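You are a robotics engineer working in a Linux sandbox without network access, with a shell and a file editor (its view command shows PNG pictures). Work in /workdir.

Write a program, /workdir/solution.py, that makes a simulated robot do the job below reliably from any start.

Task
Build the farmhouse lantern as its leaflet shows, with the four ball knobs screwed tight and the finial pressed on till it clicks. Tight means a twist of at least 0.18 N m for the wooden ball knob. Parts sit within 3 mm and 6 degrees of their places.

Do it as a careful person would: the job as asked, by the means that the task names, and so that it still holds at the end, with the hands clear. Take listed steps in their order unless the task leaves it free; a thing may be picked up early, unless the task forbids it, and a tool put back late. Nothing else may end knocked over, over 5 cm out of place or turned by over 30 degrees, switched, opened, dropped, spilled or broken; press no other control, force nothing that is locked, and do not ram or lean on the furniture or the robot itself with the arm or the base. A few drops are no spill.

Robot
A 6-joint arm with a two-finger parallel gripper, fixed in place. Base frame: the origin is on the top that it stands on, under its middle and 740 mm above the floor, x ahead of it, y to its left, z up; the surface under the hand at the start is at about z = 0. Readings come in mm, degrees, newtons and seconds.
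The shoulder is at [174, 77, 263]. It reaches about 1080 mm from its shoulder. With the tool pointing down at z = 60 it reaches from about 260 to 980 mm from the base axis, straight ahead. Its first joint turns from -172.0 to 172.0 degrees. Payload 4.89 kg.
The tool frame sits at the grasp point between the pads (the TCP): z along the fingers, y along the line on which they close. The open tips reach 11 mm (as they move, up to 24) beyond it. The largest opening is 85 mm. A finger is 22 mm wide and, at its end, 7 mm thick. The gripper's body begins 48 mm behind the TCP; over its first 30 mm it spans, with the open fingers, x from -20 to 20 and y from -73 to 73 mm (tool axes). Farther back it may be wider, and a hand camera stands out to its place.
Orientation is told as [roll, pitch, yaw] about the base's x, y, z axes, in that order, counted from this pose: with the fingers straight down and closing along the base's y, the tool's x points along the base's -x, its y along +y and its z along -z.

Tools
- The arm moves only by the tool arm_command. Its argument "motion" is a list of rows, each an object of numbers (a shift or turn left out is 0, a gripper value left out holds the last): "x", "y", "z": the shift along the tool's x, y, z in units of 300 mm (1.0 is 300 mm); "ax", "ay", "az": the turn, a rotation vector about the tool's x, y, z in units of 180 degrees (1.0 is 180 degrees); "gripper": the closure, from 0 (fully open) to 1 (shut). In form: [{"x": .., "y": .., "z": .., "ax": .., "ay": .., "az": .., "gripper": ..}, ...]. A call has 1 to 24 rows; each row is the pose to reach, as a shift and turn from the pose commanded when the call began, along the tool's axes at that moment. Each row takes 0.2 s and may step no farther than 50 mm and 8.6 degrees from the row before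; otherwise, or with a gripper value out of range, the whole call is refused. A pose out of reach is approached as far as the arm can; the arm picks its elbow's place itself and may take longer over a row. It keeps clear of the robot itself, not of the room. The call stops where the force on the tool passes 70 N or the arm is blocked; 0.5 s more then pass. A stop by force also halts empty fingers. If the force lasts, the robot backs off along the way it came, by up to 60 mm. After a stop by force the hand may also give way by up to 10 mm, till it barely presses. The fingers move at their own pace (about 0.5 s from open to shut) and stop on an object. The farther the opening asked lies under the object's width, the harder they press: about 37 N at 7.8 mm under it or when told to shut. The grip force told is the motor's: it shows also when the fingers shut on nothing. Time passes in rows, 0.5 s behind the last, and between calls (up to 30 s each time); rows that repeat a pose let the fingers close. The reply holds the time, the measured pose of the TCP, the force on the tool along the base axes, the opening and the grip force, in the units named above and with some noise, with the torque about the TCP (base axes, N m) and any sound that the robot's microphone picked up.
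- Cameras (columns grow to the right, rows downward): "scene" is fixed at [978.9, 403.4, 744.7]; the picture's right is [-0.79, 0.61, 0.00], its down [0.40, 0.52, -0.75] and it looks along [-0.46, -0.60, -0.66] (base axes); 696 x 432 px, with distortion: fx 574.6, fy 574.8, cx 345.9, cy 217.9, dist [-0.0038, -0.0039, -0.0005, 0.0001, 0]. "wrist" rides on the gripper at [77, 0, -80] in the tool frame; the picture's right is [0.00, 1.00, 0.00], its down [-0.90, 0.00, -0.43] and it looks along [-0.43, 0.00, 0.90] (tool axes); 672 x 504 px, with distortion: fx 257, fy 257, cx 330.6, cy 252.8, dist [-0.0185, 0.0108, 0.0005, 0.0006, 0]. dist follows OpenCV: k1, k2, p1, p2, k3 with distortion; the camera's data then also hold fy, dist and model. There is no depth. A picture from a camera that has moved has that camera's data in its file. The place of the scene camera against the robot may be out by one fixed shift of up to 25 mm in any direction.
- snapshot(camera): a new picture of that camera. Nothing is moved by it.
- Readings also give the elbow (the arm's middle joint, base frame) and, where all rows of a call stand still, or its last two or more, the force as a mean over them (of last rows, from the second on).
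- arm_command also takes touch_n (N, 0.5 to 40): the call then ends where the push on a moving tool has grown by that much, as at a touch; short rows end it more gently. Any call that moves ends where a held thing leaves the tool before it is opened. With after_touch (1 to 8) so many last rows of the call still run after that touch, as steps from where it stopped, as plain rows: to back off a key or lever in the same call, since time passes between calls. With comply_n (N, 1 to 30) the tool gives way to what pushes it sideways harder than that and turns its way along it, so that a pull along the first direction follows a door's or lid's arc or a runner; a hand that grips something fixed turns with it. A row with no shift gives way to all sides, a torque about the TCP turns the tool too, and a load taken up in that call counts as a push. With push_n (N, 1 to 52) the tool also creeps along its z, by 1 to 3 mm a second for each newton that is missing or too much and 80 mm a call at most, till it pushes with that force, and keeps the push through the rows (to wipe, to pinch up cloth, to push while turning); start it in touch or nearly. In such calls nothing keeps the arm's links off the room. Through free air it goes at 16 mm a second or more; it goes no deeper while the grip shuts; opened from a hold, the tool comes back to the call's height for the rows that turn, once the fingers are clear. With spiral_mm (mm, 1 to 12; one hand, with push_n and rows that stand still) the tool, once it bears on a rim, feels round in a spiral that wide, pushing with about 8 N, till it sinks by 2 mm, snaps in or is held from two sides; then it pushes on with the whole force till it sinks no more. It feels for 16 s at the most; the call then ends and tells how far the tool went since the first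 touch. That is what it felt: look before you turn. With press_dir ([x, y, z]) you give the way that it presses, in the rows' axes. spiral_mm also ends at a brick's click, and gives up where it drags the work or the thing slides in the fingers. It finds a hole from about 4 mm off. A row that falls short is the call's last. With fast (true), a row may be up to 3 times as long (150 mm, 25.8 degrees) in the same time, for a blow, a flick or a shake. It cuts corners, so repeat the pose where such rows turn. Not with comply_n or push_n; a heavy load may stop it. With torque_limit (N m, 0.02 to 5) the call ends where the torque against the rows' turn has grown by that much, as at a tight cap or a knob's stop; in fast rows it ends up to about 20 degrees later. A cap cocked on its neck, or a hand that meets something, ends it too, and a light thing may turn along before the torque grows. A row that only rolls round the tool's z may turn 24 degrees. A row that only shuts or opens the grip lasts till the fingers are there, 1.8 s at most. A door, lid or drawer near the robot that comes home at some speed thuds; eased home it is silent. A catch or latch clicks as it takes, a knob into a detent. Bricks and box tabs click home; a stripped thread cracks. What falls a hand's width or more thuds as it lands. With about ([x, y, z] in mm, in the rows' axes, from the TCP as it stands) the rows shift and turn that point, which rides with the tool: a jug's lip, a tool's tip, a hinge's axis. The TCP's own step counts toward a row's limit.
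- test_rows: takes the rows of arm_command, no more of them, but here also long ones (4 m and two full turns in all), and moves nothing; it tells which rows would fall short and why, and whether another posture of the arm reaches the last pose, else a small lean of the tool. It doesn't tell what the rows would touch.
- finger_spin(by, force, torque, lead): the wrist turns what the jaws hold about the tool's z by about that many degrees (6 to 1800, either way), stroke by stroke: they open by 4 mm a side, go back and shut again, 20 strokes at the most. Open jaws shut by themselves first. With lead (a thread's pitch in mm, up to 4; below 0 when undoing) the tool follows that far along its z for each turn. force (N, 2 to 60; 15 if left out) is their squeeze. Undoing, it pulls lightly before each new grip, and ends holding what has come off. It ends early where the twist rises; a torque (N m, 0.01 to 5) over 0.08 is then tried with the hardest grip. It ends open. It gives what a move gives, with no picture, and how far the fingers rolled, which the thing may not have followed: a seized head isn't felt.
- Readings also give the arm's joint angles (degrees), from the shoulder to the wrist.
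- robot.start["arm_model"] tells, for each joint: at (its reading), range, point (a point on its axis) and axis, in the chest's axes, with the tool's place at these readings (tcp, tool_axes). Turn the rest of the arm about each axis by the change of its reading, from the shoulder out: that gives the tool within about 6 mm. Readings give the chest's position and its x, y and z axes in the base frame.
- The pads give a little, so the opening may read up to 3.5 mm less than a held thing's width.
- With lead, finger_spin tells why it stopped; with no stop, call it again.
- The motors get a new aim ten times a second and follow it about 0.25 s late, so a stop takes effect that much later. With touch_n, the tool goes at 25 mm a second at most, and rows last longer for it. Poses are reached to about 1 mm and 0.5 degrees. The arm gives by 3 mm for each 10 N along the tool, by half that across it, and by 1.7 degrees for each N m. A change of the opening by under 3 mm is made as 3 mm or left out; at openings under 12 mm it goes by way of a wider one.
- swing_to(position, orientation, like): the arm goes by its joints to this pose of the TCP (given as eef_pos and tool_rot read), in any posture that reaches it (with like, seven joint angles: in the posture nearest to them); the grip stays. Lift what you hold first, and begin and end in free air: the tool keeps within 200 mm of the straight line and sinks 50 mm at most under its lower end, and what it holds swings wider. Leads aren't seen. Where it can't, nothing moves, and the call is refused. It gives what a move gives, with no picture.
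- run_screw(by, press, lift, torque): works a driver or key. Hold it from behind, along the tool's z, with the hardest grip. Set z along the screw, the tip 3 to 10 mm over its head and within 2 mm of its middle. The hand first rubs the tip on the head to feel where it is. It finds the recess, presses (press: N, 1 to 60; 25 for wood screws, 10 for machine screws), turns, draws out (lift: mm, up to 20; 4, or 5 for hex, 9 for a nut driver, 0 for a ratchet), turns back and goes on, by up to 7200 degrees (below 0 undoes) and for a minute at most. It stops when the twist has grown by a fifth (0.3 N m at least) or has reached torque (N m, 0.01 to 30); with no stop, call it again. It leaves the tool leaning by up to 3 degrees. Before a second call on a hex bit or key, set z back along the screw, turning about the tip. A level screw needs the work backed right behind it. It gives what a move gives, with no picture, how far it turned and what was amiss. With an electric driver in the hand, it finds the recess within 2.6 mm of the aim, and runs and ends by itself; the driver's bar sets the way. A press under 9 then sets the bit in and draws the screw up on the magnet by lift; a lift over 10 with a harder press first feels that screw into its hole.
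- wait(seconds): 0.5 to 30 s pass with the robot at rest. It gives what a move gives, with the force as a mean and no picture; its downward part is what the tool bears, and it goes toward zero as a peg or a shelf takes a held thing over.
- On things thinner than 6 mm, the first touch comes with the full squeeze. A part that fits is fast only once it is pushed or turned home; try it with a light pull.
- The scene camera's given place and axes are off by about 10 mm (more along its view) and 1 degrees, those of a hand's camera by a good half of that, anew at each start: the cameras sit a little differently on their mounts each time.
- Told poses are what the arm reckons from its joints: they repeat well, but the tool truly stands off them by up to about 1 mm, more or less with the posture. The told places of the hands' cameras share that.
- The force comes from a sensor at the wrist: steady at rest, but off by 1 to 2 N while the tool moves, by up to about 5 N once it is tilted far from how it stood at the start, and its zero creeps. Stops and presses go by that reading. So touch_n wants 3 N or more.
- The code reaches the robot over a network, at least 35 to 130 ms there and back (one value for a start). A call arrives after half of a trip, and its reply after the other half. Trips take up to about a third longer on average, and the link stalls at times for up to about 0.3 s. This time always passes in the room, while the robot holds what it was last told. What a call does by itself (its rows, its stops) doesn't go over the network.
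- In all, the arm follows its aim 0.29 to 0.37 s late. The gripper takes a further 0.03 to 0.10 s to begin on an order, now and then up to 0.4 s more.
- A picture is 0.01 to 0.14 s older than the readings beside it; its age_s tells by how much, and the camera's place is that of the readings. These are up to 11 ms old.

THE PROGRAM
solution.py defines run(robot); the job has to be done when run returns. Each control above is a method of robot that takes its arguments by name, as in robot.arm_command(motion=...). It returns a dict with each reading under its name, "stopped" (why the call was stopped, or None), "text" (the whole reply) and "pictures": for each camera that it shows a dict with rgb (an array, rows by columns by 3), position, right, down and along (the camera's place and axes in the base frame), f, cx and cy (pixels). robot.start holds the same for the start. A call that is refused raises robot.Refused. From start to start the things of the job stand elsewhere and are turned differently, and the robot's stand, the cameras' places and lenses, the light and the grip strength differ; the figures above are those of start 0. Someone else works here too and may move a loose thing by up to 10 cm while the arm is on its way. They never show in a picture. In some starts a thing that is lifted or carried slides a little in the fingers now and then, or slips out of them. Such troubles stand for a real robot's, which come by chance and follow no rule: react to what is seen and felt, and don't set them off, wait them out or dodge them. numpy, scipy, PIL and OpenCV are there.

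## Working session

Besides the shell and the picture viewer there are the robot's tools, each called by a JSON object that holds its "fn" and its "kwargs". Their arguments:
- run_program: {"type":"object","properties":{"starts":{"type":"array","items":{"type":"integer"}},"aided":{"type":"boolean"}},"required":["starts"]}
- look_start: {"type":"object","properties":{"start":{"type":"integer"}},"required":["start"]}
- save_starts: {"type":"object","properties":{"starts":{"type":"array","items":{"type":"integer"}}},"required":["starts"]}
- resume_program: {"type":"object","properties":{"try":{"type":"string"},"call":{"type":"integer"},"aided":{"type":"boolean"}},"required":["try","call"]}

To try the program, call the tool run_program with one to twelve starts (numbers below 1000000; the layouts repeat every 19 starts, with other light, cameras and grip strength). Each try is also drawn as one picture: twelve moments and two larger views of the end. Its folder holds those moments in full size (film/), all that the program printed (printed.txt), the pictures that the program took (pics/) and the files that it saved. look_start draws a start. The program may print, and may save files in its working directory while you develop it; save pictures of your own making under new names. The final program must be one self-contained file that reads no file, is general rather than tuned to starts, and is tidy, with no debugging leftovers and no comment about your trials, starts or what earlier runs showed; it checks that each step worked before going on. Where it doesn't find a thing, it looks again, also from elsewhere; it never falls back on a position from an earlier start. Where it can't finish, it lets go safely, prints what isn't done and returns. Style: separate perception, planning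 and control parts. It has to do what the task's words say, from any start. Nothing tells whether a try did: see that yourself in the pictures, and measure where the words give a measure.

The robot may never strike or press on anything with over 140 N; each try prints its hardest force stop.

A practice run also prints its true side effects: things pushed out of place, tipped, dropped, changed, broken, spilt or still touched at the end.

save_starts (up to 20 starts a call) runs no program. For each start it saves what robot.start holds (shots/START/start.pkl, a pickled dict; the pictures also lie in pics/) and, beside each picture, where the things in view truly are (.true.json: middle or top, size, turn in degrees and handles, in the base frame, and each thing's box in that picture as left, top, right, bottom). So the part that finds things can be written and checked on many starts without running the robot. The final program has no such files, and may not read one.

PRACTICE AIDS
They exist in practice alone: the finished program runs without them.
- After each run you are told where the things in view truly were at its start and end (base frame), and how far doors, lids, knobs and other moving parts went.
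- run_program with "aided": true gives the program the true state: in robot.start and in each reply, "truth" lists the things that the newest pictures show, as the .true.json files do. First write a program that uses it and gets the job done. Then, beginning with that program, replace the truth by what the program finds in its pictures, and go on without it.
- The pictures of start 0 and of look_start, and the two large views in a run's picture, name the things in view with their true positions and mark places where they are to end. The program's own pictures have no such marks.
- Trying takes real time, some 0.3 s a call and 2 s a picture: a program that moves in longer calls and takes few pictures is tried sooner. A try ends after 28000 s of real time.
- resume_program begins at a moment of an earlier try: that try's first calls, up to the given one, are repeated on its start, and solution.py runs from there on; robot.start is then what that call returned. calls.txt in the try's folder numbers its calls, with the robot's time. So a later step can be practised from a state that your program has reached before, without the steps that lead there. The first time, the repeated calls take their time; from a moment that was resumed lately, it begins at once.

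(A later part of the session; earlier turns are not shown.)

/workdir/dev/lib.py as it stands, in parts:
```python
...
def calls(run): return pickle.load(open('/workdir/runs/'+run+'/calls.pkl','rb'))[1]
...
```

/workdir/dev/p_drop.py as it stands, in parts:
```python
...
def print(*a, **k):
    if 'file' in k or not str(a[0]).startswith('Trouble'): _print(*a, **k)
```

```bash
cd /workdir; cat dev/p_drop.py; cat dev/debug.py; sed -n '/^\[440\]/,/^\[472\]/p' runs/035_start6/log.txt | cut -c1-260
```

```text
# ---- stress test: lets the part go near the lantern ----
_S = dict(armed=None, done=set())
_rng = np.random.default_rng(int(time.time() * 1000) % 1000000)
_insert, _send = Builder.insert, Arm.send
_P = {CUP: 0, CANDLE: .9, RAIL: .3, SPINDLE: .5, ROOF: .9, KNOB: .15, FINIAL: .6}
def _ins(self, step):
    n = len(self.room.built)
    if n not in _S['done'] and _rng.random() < _P[step.shape] and not RESUME:
        _S['armed'] = (self.room.base.middle, _rng.uniform(85, 190), self.width)
    _S['done'].add(n)
    try: return _insert(self, step)
    finally: _S['armed'] = None
def _snd(self, poses, opening=None, **options):
    if _S['armed'] and not options:
        mid, far, width = _S['armed']
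        d = [np.linalg.norm(p[:2, 3] - mid[:2]) for p in poses]
        k = next((i for i in range(len(poses)) if d[i] < far), len(poses) - 1 if len(poses) < 22 else None)
        if k is not None:
            _S['armed'] = None
            poses = (list(poses) + [poses[-1]] * 3)[:k + 2]
            rows = self.rows(poses); rows[k]['gripper'] = float(np.clip((FULL_OPENING - width - 10) / 86, 0, 1))
            self.note(self.call('arm_command', motion=rows)); self.aim = poses[-1]
            trace('DROP at', d[k], self.tool[:3, 3], extras(self.reply))
            _send(self, [self.aim] * 2, 0)
            return 'the held thing left the tool'
    return _send(self, poses, opening, **options)
Builder.insert, Arm.send = _ins, _snd
_fetch = Builder.fetch
def _fch(self, step):
    if not self.room.threaded: pickle.dump((len(self.room.built), _flat(self.room.base), [_flat(p) for p in self.room.loose], self.arm.aim, self.last_place, self.arm.camera.mount, self.room.shunned), open('ck%03d.pkl' % len(_D['calls']), 'wb'))
    return _fetch(self, step)
Builder.fetch = _fch
_print = print
def print(*a, **k):
    if 'file' in k or not str(a[0]).startswith('Trouble'): _print(*a, **k)


# ---- development only ----
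import pickle, time, traceback
np.set_printoptions(precision=2, suppress=True, linewidth=220)
_D = dict(log=None, calls=[], sk=[], t0=time.time())
def trace(*a, **k):
    if _D['log'] is None: _D['log'] = open(_D.get('dir', '.') + '/log.txt', 'w')
    print('[%d]' % len(_D['calls']), *[round(x, 2) if isinstance(x, float) else x for x in a], **k, file=_D['log']); _D['log'].flush()
def extras(r):
    return [x for x in r['text'].split('\n') if x.split(':')[0] not in ('clock', 'eef_pos', 'tool_rot', 'force', 'moment', 'opening', 'finger_force', 'joint angles', 'elbow', 'chest position', 'chest axes', "joints allow a turn about the tool's z of", 'mean force') and not x.startswith(('hardest', 'stops so far', 'stopped'))] or ''
def show(p):
    return '%s %s tilt %.1f hd %.1f sc %.2f' % (p.shape.name, p.middle.round(1), angle_between(p.axis, EZ), heading(p.axis) if p.axis[2] < .8 else heading(p.pose[:, 0]), p.score)
def sketch(view, parts, others=(), more=()):
    ims = []
    for v in [*more, view]:
        im = cv2.resize(v.rgb, None, fx=2, fy=2, interpolation=cv2.INTER_CUBIC)
        for p, c in zip(parts, [(0, 255, 0), (255, 0, 255), (255, 255, 0)] * 9):
            P = visible_outline(p, v, [o for o in others if o is not p])[0]
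            for x, y in (v.project(P) if len(P) else ()): cv2.circle(im, (int((2 * x + .5) * 8), int((2 * y + .5) * 8)), 6, c, -1, shift=3)
        if len(more):
            h = int(np.clip(parts[0].shape.radius * 3.5, 110, 240)); c = np.clip(2 * v.project(parts[0].middle), h, (1344 - h, 1008 - h)).astype(int)
            im = im[c[1] - h:c[1] + h, c[0] - h:c[0] + h]
        ims.append(im)
    _D['k'] = _D.get('k', 0) + 1 if _D.get('last') == len(_D['calls']) else 0; _D['last'] = len(_D['calls'])
    cv2.imwrite(_D.get('dir', '.') + '/sk%03d%s.jpg' % (len(_D['calls']), '_%d' % _D['k'] if _D['k'] else ''), np.hstack(ims)[..., ::-1], [1, 85])
RESUME = None
def _flat(p): return (p.shape.name, p.pose, p.score)
def _part(n, p, s): return Part(next(x for x in KIT if x.name == n), p, s)
def checkpoint(b, step):
    trace('=====', len(b.room.built), step.shape.name, step.seat[:3, 3], 'clock', b.arm.reply['clock'])
    f = dict(b.room.fixtures.__dict__); f['chart'] = None
    if not _D.get('fx'): pickle.dump((f, b.arm.camera.__dict__, b.chain.__dict__), open(_D.get('dir', '.') + '/ck.pkl', 'wb')); _D['fx'] = 1
    pickle.dump((len(b.room.built), _flat(b.room.base), [_flat(p) for p in b.room.loose], b.arm.aim, b.last_place, b.arm.camera.mount, b.room.shunned), open(_D.get('dir', '.') + '/ck%03d.pkl' % len(_D['calls']), 'wb'))
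def load_state(d, call, b):
    f, cam, ch = pickle.load(open(d + '/ck.pkl', 'rb'))
    n, base, loose, aim, last, mount, shunned = pickle.load(open(d + '/ck%03d.pkl' % call, 'rb'))
    fx = Fixtures.__new__(Fixtures); fx.__dict__.update(f); b.arm.camera.__dict__.update(cam); b.chain.__dict__.update(ch); b.arm.camera.mount = mount
    b.room = Room(b.chain, fx, [_part(*p) for p in [base] + loose]); b.room.built = leaflet_steps()[:n]; b.arm.aim, b.last_place, b.room.shunned = aim, last, shunned
def resume(b):
    if RESUME: load_state(*RESUME, b); _D['calls'] += [None] * RESUME[1]
class _Rec:
    def __init__(s, robot): s.robot, s.start, s.Refused = robot, robot.start, robot.Refused
    def __getattr__(s, name):
        def call(**k):
            r = getattr(s.robot, name)(**k); c = dict(r)
            c['pictures'] = {n: {**p, 'rgb': cv2.imencode('.png', p['rgb'])[1]} for n, p in r.get('pictures', {}).items()}
            _D['calls'].append((name, k, c)); return r
        return call
_run = run
def run(robot):
    if RESUME: robot.start = {**pickle.load(open('/workdir/shots/0/start.pkl', 'rb')), **{k: v for k, v in robot.start.items() if k != 'pictures'}}
    try: _run(_Rec(robot))
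    except Exception: trace(traceback.format_exc()); print(traceback.format_exc()[-600:])
    trace('END real', time.time() - _D['t0'], 'cpu', time.process_time())
    if 'dir' not in _D: pickle.dump((robot.start, _D['calls']), open('calls.pkl', 'wb'))
[440] rows 2 0 {} [ 261.7 -463.8   97.4] err [ 0.01 -0.03  0.58  0.09 -0.2   0.  ] F [0.4, 0.5, 0.7] op 23.9 None 
[441] gripped 0.72 23.9 [ 0.34 -0.07  0.03]
[442] rows 5 None {} [ 261.8 -463.9  122. ] err [ 0.11 -0.13  0.18  0.3   0.15 -0.  ] F [-0.2, 0.1, 0.0] op 23.9 None 
[444] rows 18 None {} [ 535.5 -173.9  320. ] err [-0.55  0.25 -0.6  -0.01  0.02 -0.01] F [-0.1, 0.3, 0.2] op 23.9 None 
[445] rows 3 None {} [ 536.5 -174.1  320.9] err [ 0.45  0.05  0.3  -0.01  0.02 -0.01] F [-0.2, 0.2, 0.2] op 23.9 None 
[446] sight held 0.65 [ 0.45 -0.01 88.34] [ 0.16 -0.01  0.1 ] [ 0.32  0.4  -0.  ] base 0.83 [-0.03  0.28 -0.35] [-0.05 -0.03 -0.01]
[447] rows 4 None {} [ 535.2 -175.6  280.7] err [-0.08  0.1   0.24 -0.16 -0.17 -0.01] F [0.0, 0.4, 0.7] op 23.9 None 
[448] rows 22 None {'touch_n': 5} [ 535.3 -180.3  174.2] err [ 0.07  0.36 -0.32 -0.14 -0.15 -0.01] F [0.2, 0.2, 0.3] op 23.9 None 
[449] rows 7 None {'touch_n': 5} [ 535.5 -182.1  148.1] err [ 0.27 -0.08  2.49  0.23  0.16 -0.01] F [0.3, -0.1, 1.3] op 23.9 stopped in row 7: the force on the tool changed by as much as was asked; the commanded pose now lies on the row's line, as far along as
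[449] left 0.48 rise 128.0 short 0 [ 0.17 -0.    0.48]
[450] rows 2 33.9 {} [ 535.5 -182.1  148.1] err [ 0.  0.  0. -0.  0. -0.] F [0.0, 0.1, 0.6] op 34.6 None 
[451] rows 5 None {} [ 534.4 -179.2  217.8] err [-0.69 -0.1  -0.23 -0.    0.   -0.  ] F [0.1, 0.2, 0.1] op 34.6 None 
[452] placed 0.65 [ 0.05 -0.02  0.32] 0.11
[452] ===== 9 spindle [ 50. -50.  50.] clock 614.7
[454] rows 11 85.3 {} [ 483.5 -383.1  150.2] err [ 0.5   0.39  0.2  -0.16  0.13  0.15] F [0.4, 0.5, 0.5] op 85.1 None 
[457] rows 7 85.3 {} [ 536.6 -437.3  125.6] err [-0.02 -0.19  0.24  0.13 -0.3   0.11] F [-0.3, 0.8, -0.7] op 85.1 None 
[458] examine spindle [ 475.5 -370.5   21. ] tilt 90.0 hd 120.0 sc 1.00 -> spindle [ 475.9 -370.    21.2] tilt 89.9 hd -60.2 sc 0.75 2
[458] plan spindle [ 475.9 -370.    21.2] tilt 89.9 hd -60.2 sc 0.75 merit 18 lean 35 spindle [ 500.5 -395.5   49. ] tilt 0.0 hd -30.0 sc 0.00
[460] rows 7 42 {} [ 502.9 -418.4   93.4] err [-0.72 -0.14 -0.34  0.18 -0.18 -0.22] F [-0.4, 0.8, -0.4] op 42.6 None 
[461] pregrasp spindle [ 475.9 -370.    21.2] tilt 89.9 hd -60.2 sc 0.75 -> spindle [ 476.1 -370.1   20.9] tilt 90.1 hd -60.2 sc 0.82
[462] rows 3 None {} [ 493.9 -400.9   64.6] err [-0.06  0.29 -0.02 -0.41  0.14 -0.1 ] F [-0.5, 0.6, -0.2] op 42.6 None 
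[463] rows 5 None {'touch_n': 5} [ 483.9 -384.2   35.7] err [-0.03 -0.51 -0.32  0.05 -0.25 -0.2 ] F [-0.3, 0.9, -0.2] op 42.6 None 
[464] rows 2 0 {} [ 483.9 -384.3   35.9] err [-0.02 -0.48 -0.04 -0.06 -0.18 -0.1 ] F [-0.3, 0.7, 0.0] op 23.6 None 
[465] gripped 0.77 23.6 [0.01 0.43 0.21]
[466] rows 5 None {} [ 483.7 -383.8   60.8] err [-0.22  0.02 -0.14  0.28  0.02 -0.1 ] F [-0.2, 1.2, -0.8] op 23.6 None 
[468] rows 22 None {} [ 487.7 -387.4   95.4] err [ 0.06  0.68  0.2  -0.09 -0.03  0.22] F [-0.2, -0.5, 1.6] op 23.6 None 
[469] rows 7 None {'touch_n': 4} [ 487.8 -388.1   65.8] err [ 0.16 -0.02  4.6  -0.09 -0.03  0.22] F [0.4, -0.5, 1.8] op 23.6 stopped in row 7: the force on the tool changed by as much as was asked; the commanded pose now lies on the row's line, as far along as
[469] down [ 0.16 -0.02  0.6 ]
[470] rows 2 33.6 {} [ 487.8 -388.1   65.8] err [ 0.  0.  0. -0. -0.  0.] F [0.3, -0.5, 1.6] op 34.6 None 
[471] rows 5 None {} [ 485.6 -386.8   67.5] err [ 47.55 -27.22 -38.45  -0.    -0.     0.  ] F [0.3, -0.9, 1.6] op 34.6 it was hindered ["out of reach, approached as far as the arm can: row 1 (row 1: the arm would meet the robot's body; short by 9.0 mm and 0.0 
[471] TROUBLE the arm was stopped: it was hindered
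[472] rows 2 44.6 {} [ 485.6 -386.8   67.4] err [ 0.   0.  -0.1 -0.  -0.   0. ] F [0.4, -0.7, 1.5] op 44.5 None 
```

```bash
cd /workdir; export OMP_NUM_THREADS=1 OPENBLAS_NUM_THREADS=1; sed -n '712,722p' runs/035_start11/log.txt | cut -c1-600; for f in runs/*/log.txt; do grep -H -E "^\[[0-9]+\] (test|tow) " $f | cut -c1-330; done | tail -70
```

```text
[872] placed 0.73 [ 0.59 -0.39  1.04] 0.34
[872] ===== 13 rail [  0. -50. 144.] clock 1283.6
[874] rows 10 85.3 {} [ 174.2 -169.4  151.8] err [ 0.68  0.02 -0.4  -0.09 -0.09 -0.23] F [1.8, -0.4, 0.6] op 85.1 None 
[877] rows 7 85.3 {} [ 223.6 -118.3  152.3] err [-0.2   0.84  0.1  -0.03  0.   -0.07] F [-0.7, -1.1, -0.9] op 85.1 None 
[878] examine rail [ 173.5 -119.1   14.1] tilt 7.2 hd 88.9 sc 0.84 -> rail [ 173.1 -119.1   14.6] tilt 7.3 hd 88.9 sc 0.79 2
[878] tow True rail [ 173.1 -119.1   14.6] tilt 7.3 hd 88.9 sc 0.79 [179.16 -69.28  42.44] [-0.6   0.22 -0.77] [86.6 50.   0. ] rail [231.8 -59.4   7. ] tilt 0.0 hd 54.6 sc 0.00
[879] test would fall short: row 12 (row 12: the arm would meet the robot's body; short by 49.0 mm and 0.0 degrees; no clear posture reaches the last pose from here) [179.16 -69.28  42.44]
[879] TROUBLE a pose is out of the robot's reach
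[880] rows 2 85.3 {} [ 223.5 -118.3  152.3] err [-0.25  0.63  0.07 -0.02  0.   -0.03] F [-0.7, -1.0, -0.6] op 85.1 None 
[881] rows 6 None {} [ 237.1 -118.7  220. ] err [-0.33  0.23  0.19 -0.02  0.   -0.03] F [-0.3, -0.7, -1.6] op 85.1 None 
[883] rows 12 85.3 {} [ 380.9 -251.   366.8] err [ 0.43  0.14 -0.42  0.1   0.1   0.14] F [0.3, -0.8, -0.3] op 85.1 None 
runs/035_start0/log.txt:[1659] tow False roof [ 354.3 -264.5   34.1] tilt 142.4 hd 40.9 sc 0.81 [ 237.27 -283.3    41.77] [ 0.27  0.32 -0.91] [19.7   3.47  0.  ] roof [ 369.  -261.9   34.1] tilt 142.4 hd 40.9 sc 0.81
runs/035_start0/log.txt:[1697] tow False roof [ 354.3 -264.5   34.1] tilt 142.4 hd 40.9 sc 0.80 [ 237.28 -283.29   41.77] [ 0.27  0.32 -0.91] [19.7   3.47  0.  ] roof [ 369.  -261.9   34.1] tilt 142.4 hd 40.9 sc 0.80
runs/035_start0/log.txt:[1721] tow False roof [ 354.2 -264.5   34.2] tilt 142.4 hd 40.9 sc 0.77 [ 237.21 -283.27   41.77] [ 0.27  0.32 -0.91] [19.7   3.47  0.  ] roof [ 368.9 -261.9   34.2] tilt 142.4 hd 40.9 sc 0.77
runs/035_start0/log.txt:[1745] tow False roof [ 354.3 -264.5   34.3] tilt 142.4 hd 40.9 sc 0.79 [ 237.29 -283.26   41.77] [ 0.27  0.32 -0.91] [19.7   3.47  0.  ] roof [ 369.  -261.9   34.3] tilt 142.4 hd 40.9 sc 0.79
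runs/035_start0/log.txt:[1769] tow False roof [ 354.  -264.7   34.4] tilt 142.4 hd 40.9 sc 0.79 [ 237.06 -283.49   41.77] [ 0.27  0.32 -0.91] [19.7   3.47  0.  ] roof [ 368.8 -262.1   34.4] tilt 142.4 hd 40.9 sc 0.79
runs/035_start0/log.txt:[1793] tow False roof [ 354.2 -264.4   34.2] tilt 142.4 hd 41.0 sc 0.79 [ 237.2  -283.19   41.77] [ 0.27  0.32 -0.91] [19.7   3.47  0.  ] roof [ 369.  -261.8   34.2] tilt 142.4 hd 41.0 sc 0.79
runs/035_start0/log.txt:[1831] tow False roof [ 354.2 -264.6   34.1] tilt 142.4 hd 41.1 sc 0.77 [ 237.18 -283.34   41.77] [ 0.27  0.32 -0.91] [19.7   3.47  0.  ] roof [ 369.  -262.    34.1] tilt 142.4 hd 41.1 sc 0.77
runs/035_start0/log.txt:[1855] tow False roof [ 354.  -264.4   34.3] tilt 142.2 hd 41.1 sc 0.79 [ 237.07 -283.19   41.77] [ 0.27  0.32 -0.91] [19.7   3.47  0.  ] roof [ 368.8 -261.8   34.3] tilt 142.2 hd 41.1 sc 0.79
runs/035_start0/log.txt:[1879] tow False roof [ 354.2 -264.5   34.3] tilt 142.3 hd 41.1 sc 0.79 [ 237.17 -283.3    41.77] [ 0.27  0.32 -0.91] [19.7   3.47  0.  ] roof [ 368.9 -261.9   34.3] tilt 142.3 hd 41.1 sc 0.79
runs/035_start0/log.txt:[1903] tow False roof [ 354.2 -264.6   34.4] tilt 142.3 hd 41.1 sc 0.80 [ 237.22 -283.33   41.77] [ 0.27  0.32 -0.91] [19.7   3.47  0.  ] roof [ 369.  -262.    34.4] tilt 142.3 hd 41.1 sc 0.80
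runs/035_start0/log.txt:[1927] tow False roof [ 354.3 -264.5   34.1] tilt 142.5 hd 40.9 sc 0.79 [ 237.33 -283.23   41.77] [ 0.27  0.32 -0.91] [19.7   3.47  0.  ] roof [ 369.1 -261.9   34.1] tilt 142.5 hd 40.9 sc 0.79
runs/035_start11/log.txt:[878] tow True rail [ 173.1 -119.1   14.6] tilt 7.3 hd 88.9 sc 0.79 [179.16 -69.28  42.44] [-0.6   0.22 -0.77] [86.6 50.   0. ] rail [231.8 -59.4   7. ] tilt 0.0 hd 54.6 sc 0.00
runs/035_start11/log.txt:[879] test would fall short: row 12 (row 12: the arm would meet the robot's body; short by 49.0 mm and 0.0 degrees; no clear posture reaches the last pose from here) [179.16 -69.28  42.44]
runs/035_start12/log.txt:[248] test would fall short: row 17 (row 17: joint 6 at its end (1 is at the shoulder); short by 3.0 mm and 25.0 degrees; another posture of the arm reaches the last pose) [ 264.82 -392.83  163.06]
runs/035_start12/log.txt:[265] test would fall short: row 18 (row 18: joint 6 at its end (1 is at the shoulder); short by 11.0 mm and 24.0 degrees; another posture of the arm reaches the last pose) [440.39 -29.65 138.2 ]
runs/035_start12/log.txt:[2001] test would fall short: row 8 (row 8: the arm would meet the robot's body; short by 5.0 mm and 0.0 degrees; no clear posture reaches the last pose from here; it does with the tool turned by [-13.0, 7.0, -1.0] degrees about the base axes) [317.49 -53.53 197.34]
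runs/035_start12/log.txt:[2200] test would fall short: row 8 (row 8: the arm would meet the robot's body; short by 10.0 mm and 0.0 degrees; no clear posture reaches the last pose from here; it does with the tool turned by [-10.0, 11.0, 0.0] degrees about the base axes) [317.65 -53.53 197.34]
runs/035_start12/log.txt:[2394] test would fall short: row 8 (row 8: the arm would meet the robot's body; short by 13.0 mm and 0.0 degrees; no clear posture reaches the last pose from here; it does with the tool turned by [-12.0, 10.0, -1.0] degrees about the base axes) [317.7  -53.65 197.34]
runs/035_start14/log.txt:[502] test would fall short: row 17 (row 17: the arm would meet the robot's body; short by 38.0 mm and 0.0 degrees; no clear posture reaches the last pose from here; it does with the tool turned by [-1.0, 14.0, 6.0] degrees about the base axes) [ 219.22 -143.8    37.48]
runs/035_start14/log.txt:[503] test would fall short: row 17 (row 17: the arm would meet the robot's body; short by 37.0 mm and 0.0 degrees; no clear posture reaches the last pose from here; it does with the tool turned by [-1.0, 14.0, 6.0] degrees about the base axes) [ 220.63 -168.76   37.48]
runs/035_start14/log.txt:[504] test would fall short: row 18 (row 18: the arm would meet the robot's body; short by 50.0 mm and 0.0 degrees; no clear posture reaches the last pose from here; it does with the tool turned by [0.0, 12.0, 9.0] degrees about the base axes) [ 219.37 -146.97   36.91]
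runs/035_start14/log.txt:[505] test would fall short: row 17 (row 17: the arm would meet the robot's body; short by 29.0 mm and 0.0 degrees; no clear posture reaches the last pose from here; it does with the tool turned by [-1.0, 14.0, 6.0] degrees about the base axes) [ 221.76 -188.73   37.48]
runs/035_start14/log.txt:[506] test would fall short: row 16 (row 16: the arm would meet the robot's body; short by 26.0 mm and 0.0 degrees; no clear posture reaches the last pose from here; it does with the tool turned by [-1.0, 15.0, 3.0] degrees about the base axes) [ 221.66 -185.25   39.87]
runs/035_start14/log.txt:[507] test would fall short: row 18 (row 18: the arm would meet the robot's body; short by 51.0 mm and 0.0 degrees; no clear posture reaches the last pose from here; it does with the tool turned by [0.0, 12.0, 9.0] degrees about the base axes) [ 217.96 -122.01   36.92]
runs/035_start14/log.txt:[508] test would fall short: row 10 (row 10: the arm would meet the robot's body; short by 53.0 mm and 0.0 degrees; no clear posture reaches the last pose from here; it does with the tool turned by [0.0, 10.0, 11.0] degrees about the base axes) [ 219.46 -149.69   35.2 ]
runs/035_start8/log.txt:[952] tow False roof [ 487.8 -299.8   34.4] tilt 141.7 hd 105.4 sc 0.83 [ 393.63 -316.45   40.27] [ 0.42  0.07 -0.91] [19.7   3.47  0.  ] roof [ 502.6 -297.2   34.4] tilt 141.7 hd 105.4 sc 0.83
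runs/035_start8/log.txt:[976] tow False roof [ 487.7 -300.4   34.4] tilt 141.8 hd 106.2 sc 0.77 [ 393.37 -317.06   40.27] [ 0.42  0.07 -0.91] [19.7   3.47  0.  ] roof [ 502.4 -297.8   34.4] tilt 141.8 hd 106.2 sc 0.77
runs/035_start8/log.txt:[1000] tow False roof [ 487.8 -300.4   34.1] tilt 142.0 hd 106.0 sc 0.77 [ 393.48 -317.03   40.27] [ 0.42  0.07 -0.91] [19.7   3.47  0.  ] roof [ 502.6 -297.8   34.1] tilt 142.0 hd 106.0 sc 0.77
runs/035_start8/log.txt:[1024] tow False roof [ 487.7 -300.4   34.7] tilt 141.8 hd 106.4 sc 0.77 [ 393.36 -317.05   40.27] [ 0.42  0.07 -0.91] [19.7   3.47  0.  ] roof [ 502.5 -297.8   34.7] tilt 141.8 hd 106.4 sc 0.77
runs/035_start8/log.txt:[1048] tow False roof [ 487.4 -301.    34.2] tilt 141.9 hd 106.7 sc 0.78 [ 392.86 -317.71   40.27] [ 0.42  0.07 -0.91] [19.7   3.47  0.  ] roof [ 502.2 -298.4   34.2] tilt 141.9 hd 106.7 sc 0.78
runs/035_start8/log.txt:[1086] tow False roof [ 487.4 -300.8   34.7] tilt 141.8 hd 106.9 sc 0.77 [ 392.91 -317.43   40.27] [ 0.42  0.07 -0.91] [19.7   3.47  0.  ] roof [ 502.2 -298.2   34.7] tilt 141.8 hd 106.9 sc 0.77
runs/035_start8/log.txt:[1110] tow False roof [ 487.5 -300.9   34.6] tilt 141.9 hd 106.9 sc 0.75 [ 393.   -317.6    40.27] [ 0.42  0.07 -0.91] [19.7   3.47  0.  ] roof [ 502.3 -298.3   34.6] tilt 141.9 hd 106.9 sc 0.75
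runs/035_start8/log.txt:[1134] tow False roof [ 487.4 -300.7   34.5] tilt 141.9 hd 106.7 sc 0.77 [ 392.88 -317.39   40.27] [ 0.42  0.07 -0.91] [19.7   3.47  0.  ] roof [ 502.2 -298.1   34.5] tilt 141.9 hd 106.7 sc 0.77
runs/035_start8/log.txt:[1158] tow False roof [ 487.3 -301.1   34.6] tilt 141.8 hd 106.8 sc 0.77 [ 392.76 -317.76   40.27] [ 0.42  0.07 -0.91] [19.7   3.47  0.  ] roof [ 502.1 -298.5   34.6] tilt 141.8 hd 106.8 sc 0.77
runs/035_start8/log.txt:[1182] tow False roof [ 487.5 -300.8   34.4] tilt 141.9 hd 106.7 sc 0.77 [ 392.88 -317.47   40.27] [ 0.42  0.07 -0.91] [19.7   3.47  0.  ] roof [ 502.2 -298.2   34.4] tilt 141.9 hd 106.7 sc 0.77
runs/035_start8/log.txt:[1220] tow False roof [ 487.5 -300.8   34.6] tilt 141.9 hd 106.9 sc 0.78 [ 393.   -317.5    40.27] [ 0.42  0.07 -0.91] [19.7   3.47  0.  ] roof [ 502.3 -298.2   34.6] tilt 141.9 hd 106.9 sc 0.78
runs/035_start8/log.txt:[1244] tow False roof [ 487.6 -300.8   34.4] tilt 141.8 hd 106.7 sc 0.78 [ 393.02 -317.44   40.27] [ 0.42  0.07 -0.91] [19.7   3.47  0.  ] roof [ 502.3 -298.2   34.4] tilt 141.8 hd 106.7 sc 0.78
runs/035_start8/log.txt:[1268] tow False roof [ 487.5 -300.9   34.4] tilt 141.9 hd 106.7 sc 0.75 [ 392.96 -317.57   40.27] [ 0.42  0.07 -0.91] [19.7   3.47  0.  ] roof [ 502.3 -298.3   34.4] tilt 141.9 hd 106.7 sc 0.75
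runs/035_start8/log.txt:[1292] tow False roof [ 487.6 -300.8   34.3] tilt 141.9 hd 106.8 sc 0.75 [ 393.03 -317.48   40.27] [ 0.42  0.07 -0.91] [19.7   3.47  0.  ] roof [ 502.4 -298.2   34.3] tilt 141.9 hd 106.8 sc 0.75
runs/035_start8/log.txt:[1316] tow False roof [ 487.5 -301.1   34.2] tilt 141.9 hd 106.7 sc 0.77 [ 392.89 -317.74   40.27] [ 0.42  0.07 -0.91] [19.7   3.47  0.  ] roof [ 502.3 -298.5   34.2] tilt 141.9 hd 106.7 sc 0.77
runs/035_start8/log.txt:[1354] tow False roof [ 487.5 -301.    34.7] tilt 141.8 hd 107.0 sc 0.77 [ 392.93 -317.69   40.27] [ 0.42  0.07 -0.91] [19.7   3.47  0.  ] roof [ 502.2 -298.4   34.7] tilt 141.8 hd 107.0 sc 0.77
runs/035_start8/log.txt:[1378] tow False roof [ 487.5 -301.    34.3] tilt 141.9 hd 106.6 sc 0.79 [ 392.88 -317.73   40.27] [ 0.42  0.07 -0.91] [19.7   3.47  0.  ] roof [ 502.3 -298.4   34.3] tilt 141.9 hd 106.6 sc 0.79
runs/035_start8/log.txt:[1402] tow False roof [ 487.6 -301.    34.4] tilt 141.9 hd 106.8 sc 0.79 [ 392.98 -317.66   40.27] [ 0.42  0.07 -0.91] [19.7   3.47  0.  ] roof [ 502.3 -298.4   34.4] tilt 141.9 hd 106.8 sc 0.79
runs/035_start8/log.txt:[1426] tow False roof [ 487.3 -301.1   34.6] tilt 141.8 hd 107.0 sc 0.76 [ 392.74 -317.78   40.27] [ 0.42  0.07 -0.91] [19.7   3.47  0.  ] roof [ 502.1 -298.5   34.6] tilt 141.8 hd 107.0 sc 0.76
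runs/035_start8/log.txt:[1450] tow False roof [ 487.5 -300.8   34.3] tilt 141.9 hd 106.7 sc 0.76 [ 392.84 -317.52   40.27] [ 0.42  0.07 -0.91] [19.7   3.47  0.  ] roof [ 502.2 -298.2   34.3] tilt 141.9 hd 106.7 sc 0.76
runs/035_start8/log.txt:[1488] tow False roof [ 487.5 -301.1   34.5] tilt 141.8 hd 106.9 sc 0.76 [ 392.91 -317.8    40.27] [ 0.42  0.07 -0.91] [19.7   3.47  0.  ] roof [ 502.2 -298.5   34.5] tilt 141.8 hd 106.9 sc 0.76
runs/035_start8/log.txt:[1512] tow False roof [ 487.5 -301.    34.5] tilt 141.9 hd 106.8 sc 0.77 [ 392.92 -317.72   40.27] [ 0.42  0.07 -0.91] [19.7   3.47  0.  ] roof [ 502.3 -298.4   34.5] tilt 141.9 hd 106.8 sc 0.77
runs/035_start8/log.txt:[1536] tow False roof [ 487.3 -300.9   34.5] tilt 141.8 hd 106.8 sc 0.77 [ 392.73 -317.6    40.27] [ 0.42  0.07 -0.91] [19.7   3.47  0.  ] roof [ 502.1 -298.3   34.5] tilt 141.8 hd 106.8 sc 0.77
runs/035_start8/log.txt:[1560] tow False roof [ 487.6 -301.    34.4] tilt 142.0 hd 106.7 sc 0.76 [ 392.96 -317.7    40.27] [ 0.42  0.07 -0.91] [19.7   3.47  0.  ] roof [ 502.3 -298.4   34.4] tilt 142.0 hd 106.7 sc 0.76
runs/035_start8/log.txt:[1584] tow False roof [ 487.7 -300.7   34.2] tilt 142.0 hd 106.5 sc 0.78 [ 392.96 -317.44   40.27] [ 0.42  0.07 -0.91] [19.7   3.47  0.  ] roof [ 502.4 -298.1   34.2] tilt 142.0 hd 106.5 sc 0.78
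runs/035_start8/log.txt:[1622] tow False roof [ 487.4 -301.    34.6] tilt 141.9 hd 106.9 sc 0.79 [ 392.88 -317.7    40.27] [ 0.42  0.07 -0.91] [19.7   3.47  0.  ] roof [ 502.2 -298.4   34.6] tilt 141.9 hd 106.9 sc 0.79
runs/035_start8/log.txt:[1646] tow False roof [ 487.5 -300.9   34.4] tilt 141.9 hd 106.8 sc 0.76 [ 392.92 -317.59   40.27] [ 0.42  0.07 -0.91] [19.7   3.47  0.  ] roof [ 502.3 -298.3   34.4] tilt 141.9 hd 106.8 sc 0.76
runs/035_start8/log.txt:[1670] tow False roof [ 487.4 -301.    34.2] tilt 141.9 hd 106.8 sc 0.76 [ 392.77 -317.73   40.27] [ 0.42  0.07 -0.91] [19.7   3.47  0.  ] roof [ 502.2 -298.4   34.2] tilt 141.9 hd 106.8 sc 0.76
runs/035_start8/log.txt:[1694] tow False roof [ 487.5 -300.9   34.4] tilt 141.9 hd 106.7 sc 0.76 [ 392.92 -317.59   40.27] [ 0.42  0.07 -0.91] [19.7   3.47  0.  ] roof [ 502.3 -298.3   34.4] tilt 141.9 hd 106.7 sc 0.76
runs/035_start8/log.txt:[1718] tow False roof [ 487.3 -301.    34.5] tilt 141.8 hd 107.0 sc 0.76 [ 392.7  -317.72   40.27] [ 0.42  0.07 -0.91] [19.7   3.47  0.  ] roof [ 502.  -298.4   34.5] tilt 141.8 hd 107.0 sc 0.76
runs/035_start8/log.txt:[1756] tow False roof [ 487.5 -301.    34.3] tilt 141.9 hd 106.8 sc 0.78 [ 392.92 -317.69   40.27] [ 0.42  0.07 -0.91] [19.7   3.47  0.  ] roof [ 502.3 -298.4   34.3] tilt 141.9 hd 106.8 sc 0.78
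runs/035_start8/log.txt:[1780] tow False roof [ 487.4 -301.    34.5] tilt 141.8 hd 106.8 sc 0.77 [ 392.81 -317.67   40.27] [ 0.42  0.07 -0.91] [19.7   3.47  0.  ] roof [ 502.2 -298.4   34.5] tilt 141.8 hd 106.8 sc 0.77
runs/035_start8/log.txt:[1804] tow False roof [ 487.4 -301.    34.3] tilt 142.0 hd 106.7 sc 0.80 [ 392.79 -317.65   40.27] [ 0.42  0.07 -0.91] [19.7   3.47  0.  ] roof [ 502.2 -298.4   34.3] tilt 142.0 hd 106.7 sc 0.80
runs/035_start8/log.txt:[1828] tow False roof [ 487.4 -301.1   34.7] tilt 141.8 hd 107.1 sc 0.74 [ 392.84 -317.78   40.27] [ 0.42  0.07 -0.91] [19.7   3.47  0.  ] roof [ 502.1 -298.5   34.7] tilt 141.8 hd 107.1 sc 0.74
runs/035_start8/log.txt:[1852] tow False roof [ 487.6 -301.    34.2] tilt 142.0 hd 106.7 sc 0.78 [ 392.92 -317.71   40.27] [ 0.42  0.07 -0.91] [19.7   3.47  0.  ] roof [ 502.3 -298.4   34.2] tilt 142.0 hd 106.7 sc 0.78
runs/035_start8/log.txt:[1890] tow False roof [ 487.5 -301.    34.7] tilt 141.8 hd 107.0 sc 0.79 [ 392.94 -317.65   40.27] [ 0.42  0.07 -0.91] [19.7   3.47  0.  ] roof [ 502.2 -298.4   34.7] tilt 141.8 hd 107.0 sc 0.79
runs/035_start8/log.txt:[1914] tow False roof [ 487.5 -301.2   34.4] tilt 141.9 hd 106.8 sc 0.78 [ 392.86 -317.9    40.27] [ 0.42  0.07 -0.91] [19.7   3.47  0.  ] roof [ 502.2 -298.6   34.4] tilt 141.9 hd 106.8 sc 0.78
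runs/035_start8/log.txt:[1938] tow False roof [ 487.5 -300.9   34.6] tilt 141.8 hd 107.0 sc 0.75 [ 392.92 -317.55   40.27] [ 0.42  0.07 -0.91] [19.7   3.47  0.  ] roof [ 502.2 -298.3   34.6] tilt 141.8 hd 107.0 sc 0.75
runs/035_start8/log.txt:[1962] tow False roof [ 487.5 -301.1   34.5] tilt 141.8 hd 106.9 sc 0.76 [ 392.92 -317.75   40.27] [ 0.42  0.07 -0.91] [19.7   3.47  0.  ] roof [ 502.3 -298.5   34.5] tilt 141.8 hd 106.9 sc 0.76
runs/035_start8/log.txt:[1986] tow False roof [ 487.4 -301.    34.3] tilt 141.9 hd 106.8 sc 0.75 [ 392.75 -317.65   40.27] [ 0.42  0.07 -0.91] [19.7   3.47  0.  ] roof [ 502.1 -298.4   34.3] tilt 141.9 hd 106.8 sc 0.75
runs/035_start8/log.txt:[2024] tow False roof [ 487.4 -301.    34.7] tilt 141.8 hd 106.9 sc 0.78 [ 392.8  -317.71   40.27] [ 0.42  0.07 -0.91] [19.7   3.47  0.  ] roof [ 502.1 -298.4   34.7] tilt 141.8 hd 106.9 sc 0.78
runs/035_start8/log.txt:[2048] tow False roof [ 487.5 -300.9   34.3] tilt 141.9 hd 106.8 sc 0.77 [ 392.89 -317.54   40.27] [ 0.42  0.07 -0.91] [19.7   3.47  0.  ] roof [ 502.3 -298.3   34.3] tilt 141.9 hd 106.8 sc 0.77
runs/035_start8/log.txt:[2072] tow False roof [ 487.5 -300.8   34.4] tilt 141.9 hd 106.7 sc 0.76 [ 392.82 -317.52   40.27] [ 0.42  0.07 -0.91] [19.7   3.47  0.  ] roof [ 502.2 -298.2   34.4] tilt 141.9 hd 106.7 sc 0.76
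runs/035_start8/log.txt:[2096] tow False roof [ 487.3 -301.1   34.5] tilt 141.8 hd 106.9 sc 0.78 [ 392.76 -317.78   40.27] [ 0.42  0.07 -0.91] [19.7   3.47  0.  ] roof [ 502.1 -298.5   34.5] tilt 141.8 hd 106.9 sc 0.78
runs/035_start8/log.txt:[2120] tow False roof [ 487.4 -300.9   34.4] tilt 141.9 hd 107.0 sc 0.74 [ 392.84 -317.56   40.27] [ 0.42  0.07 -0.91] [19.7   3.47  0.  ] roof [ 502.1 -298.3   34.4] tilt 141.9 hd 107.0 sc 0.74
```

```bash
cd /workdir; export OMP_NUM_THREADS=1 OPENBLAS_NUM_THREADS=1; cat > dev/t60.py <<'E'
exec(open('/workdir/dev/lib.py').read())
C=calls('035_start6')
for k in range(462,473):
    c=C[k-1]
    if c and 'joint angles' in c[2]: print(k,c[0],c[2]['joint angles'],c[2]['eef_pos'],c[2]['tool_rot'],c[2]['elbow'])
print(C[470][2]['text'])
print(C[466][2]['text'])
E
python dev/t60.py; sed -n '/^def hand_hulls/,/^$/p' src/*.py; grep -n "CAMERA_PLACE" src/*.py | head
```

```text
462 arm_command [-56.6, 47.4, 0.0, 78.6, 91.1, 88.1, 3.2] [493.9, -400.9, 64.6] [-0.4, 34.9, -60.5] [238.0, -257.1, 551.1]
463 arm_command [-56.7, 47.8, 0.0, 83.2, 96.0, 87.8, 2.8] [483.9, -384.2, 35.7] [0.3, 35.1, -60.2] [239.1, -259.1, 549.0]
464 arm_command [-56.7, 47.8, 0.0, 83.3, 96.1, 87.8, 2.8] [483.9, -384.3, 35.9] [0.3, 35.0, -60.2] [239.1, -259.1, 549.0]
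466 arm_command [-56.7, 45.8, 0.0, 82.6, 93.1, 87.7, 2.8] [483.7, -383.8, 60.8] [0.3, 35.4, -60.2] [232.9, -251.0, 559.0]
468 arm_command [-68.8, 47.3, 0.0, 135.3, 230.5, 59.0, -25.0] [487.7, -387.4, 95.4] [-0.1, -55.0, -29.7] [179.0, -289.0, 551.2]
469 arm_command [-68.8, 52.8, 0.0, 133.5, 234.3, 59.0, -24.9] [487.8, -388.1, 65.8] [-0.1, -55.0, -29.7] [189.0, -312.8, 519.9]
470 arm_command [-68.8, 52.8, 0.0, 133.5, 234.3, 59.0, -24.9] [487.8, -388.1, 65.8] [-0.1, -55.0, -29.7] [189.0, -312.8, 519.9]
471 arm_command [-69.1, 52.5, 0.0, 134.0, 234.4, 58.8, -25.1] [485.6, -386.8, 67.5] [-0.1, -55.0, -29.7] [187.0, -312.0, 522.1]
472 arm_command [-69.1, 52.5, 0.0, 134.0, 234.4, 58.8, -25.1] [485.6, -386.8, 67.4] [-0.1, -55.0, -29.7] [187.0, -312.0, 522.1]
clock: 639.5
eef_pos: [485.6, -386.8, 67.5]
tool_rot: [-0.1, -55.0, -29.7]
force: [0.3, -0.9, 1.6]
moment: [0.13, 0.16, 0.01]
opening: 34.6
finger_force: 0.0
joint angles: [-69.1, 52.5, 0.0, 134.0, 234.4, 58.8, -25.1]
elbow: [187.0, -312.0, 522.1]
out of reach, approached as far as the arm can: row 1 (row 1: the arm would meet the robot's body; short by 9.0 mm and 0.0 degrees)
joints allow a turn about the tool's z of: [200.0, -150.0]
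chest position: [0.0, -0.1, 263.3]
chest axes: [[1.0, 0.0, 0.0], [0.0, 1.0, 0.0], [0.0, 0.0, 1.0]]
every row is in reach
def hand_hulls(opening):
    """The whole hand as convex hulls: their corners, and the planes of each."""
    body = [(39 * np.cos(angle), 39 * np.sin(angle), z) for angle in np.radians(range(0, 360, 30)) for z in (-95, -170)]
    blocks = finger_blocks(opening) + [np.array(body), box_corners((-57, -19, -131), (-30, 19, -82)),
                                       np.vstack([box_corners((63, -23, -121), (100, 23, -82)),
                                                  box_corners((30, -23, -135), (38, 23, -120))])]
    return np.vstack(blocks), [np.unique(ConvexHull(block).equations.round(4), axis=0) for block in blocks]

src/10_shapes.py:7:CAMERA_PLACE = (77.0, 0.0, -80.0)
src/20_camera.py:15:        self.told_mount = pose(CAMERA_PLACE, tool[:3, :3].T @ self.told_axes(picture))
src/31_plans.py:328:        sight = apply(tool, CAMERA_PLACE) - place
```

```bash
cd /workdir; for f in runs/*/log.txt; do grep -H -E "^\[[0-9]+\] tow True" $f | cut -c1-200; done | tail -20; echo; for s in 11 30 49 68 87; do for f in runs/*_start$s/log.txt; do grep -H -E "(plan|tow True) rail \[ ?1[67][0-9]\.[0-9]? +-1[12]" $f | cut -c1-210; done; done | tail; echo; cat runs/*/log.txt | grep -E "^\[[0-9]+\] test" | sed -E 's/.*row [0-9]+: ([^;]*);.*/\1/' | sort | uniq -c
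```

```text
runs/028_start87/log.txt:[453] tow True rail [ 173.9 -119.    13.8] tilt 7.3 hd 88.9 sc 0.75 [179.57 -69.21  42.44] [-0.6   0.22 -0.77] [86.6 50.   0. ] rail [232.2 -59.3   7. ] tilt 0.0 hd 54.7 sc 0.
runs/028_start87/log.txt:[474] tow True rail [ 173.8 -118.9   13.7] tilt 7.2 hd 89.0 sc 0.79 [178.76 -71.15  42.44] [-0.6   0.22 -0.77] [86.6 50.   0. ] rail [232.2 -59.3   7. ] tilt 0.0 hd 54.7 sc 0.
runs/035_start11/log.txt:[878] tow True rail [ 173.1 -119.1   14.6] tilt 7.3 hd 88.9 sc 0.79 [179.16 -69.28  42.44] [-0.6   0.22 -0.77] [86.6 50.   0. ] rail [231.8 -59.4   7. ] tilt 0.0 hd 54.6 sc 0.

runs/035_start11/log.txt:[878] tow True rail [ 173.1 -119.1   14.6] tilt 7.3 hd 88.9 sc 0.79 [179.16 -69.28  42.44] [-0.6   0.22 -0.77] [86.6 50.   0. ] rail [231.8 -59.4   7. ] tilt 0.0 hd 54.6 sc 0.00
runs/028_start87/log.txt:[453] tow True rail [ 173.9 -119.    13.8] tilt 7.3 hd 88.9 sc 0.75 [179.57 -69.21  42.44] [-0.6   0.22 -0.77] [86.6 50.   0. ] rail [232.2 -59.3   7. ] tilt 0.0 hd 54.7 sc 0.00
runs/028_start87/log.txt:[474] tow True rail [ 173.8 -118.9   13.7] tilt 7.2 hd 89.0 sc 0.79 [178.76 -71.15  42.44] [-0.6   0.22 -0.77] [86.6 50.   0. ] rail [232.2 -59.3   7. ] tilt 0.0 hd 54.7 sc 0.00

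      2 joint 3 at its end (1 is at the shoulder)
     14 joint 6 at its end (1 is at the shoulder)
     48 the arm would meet the robot's body
```

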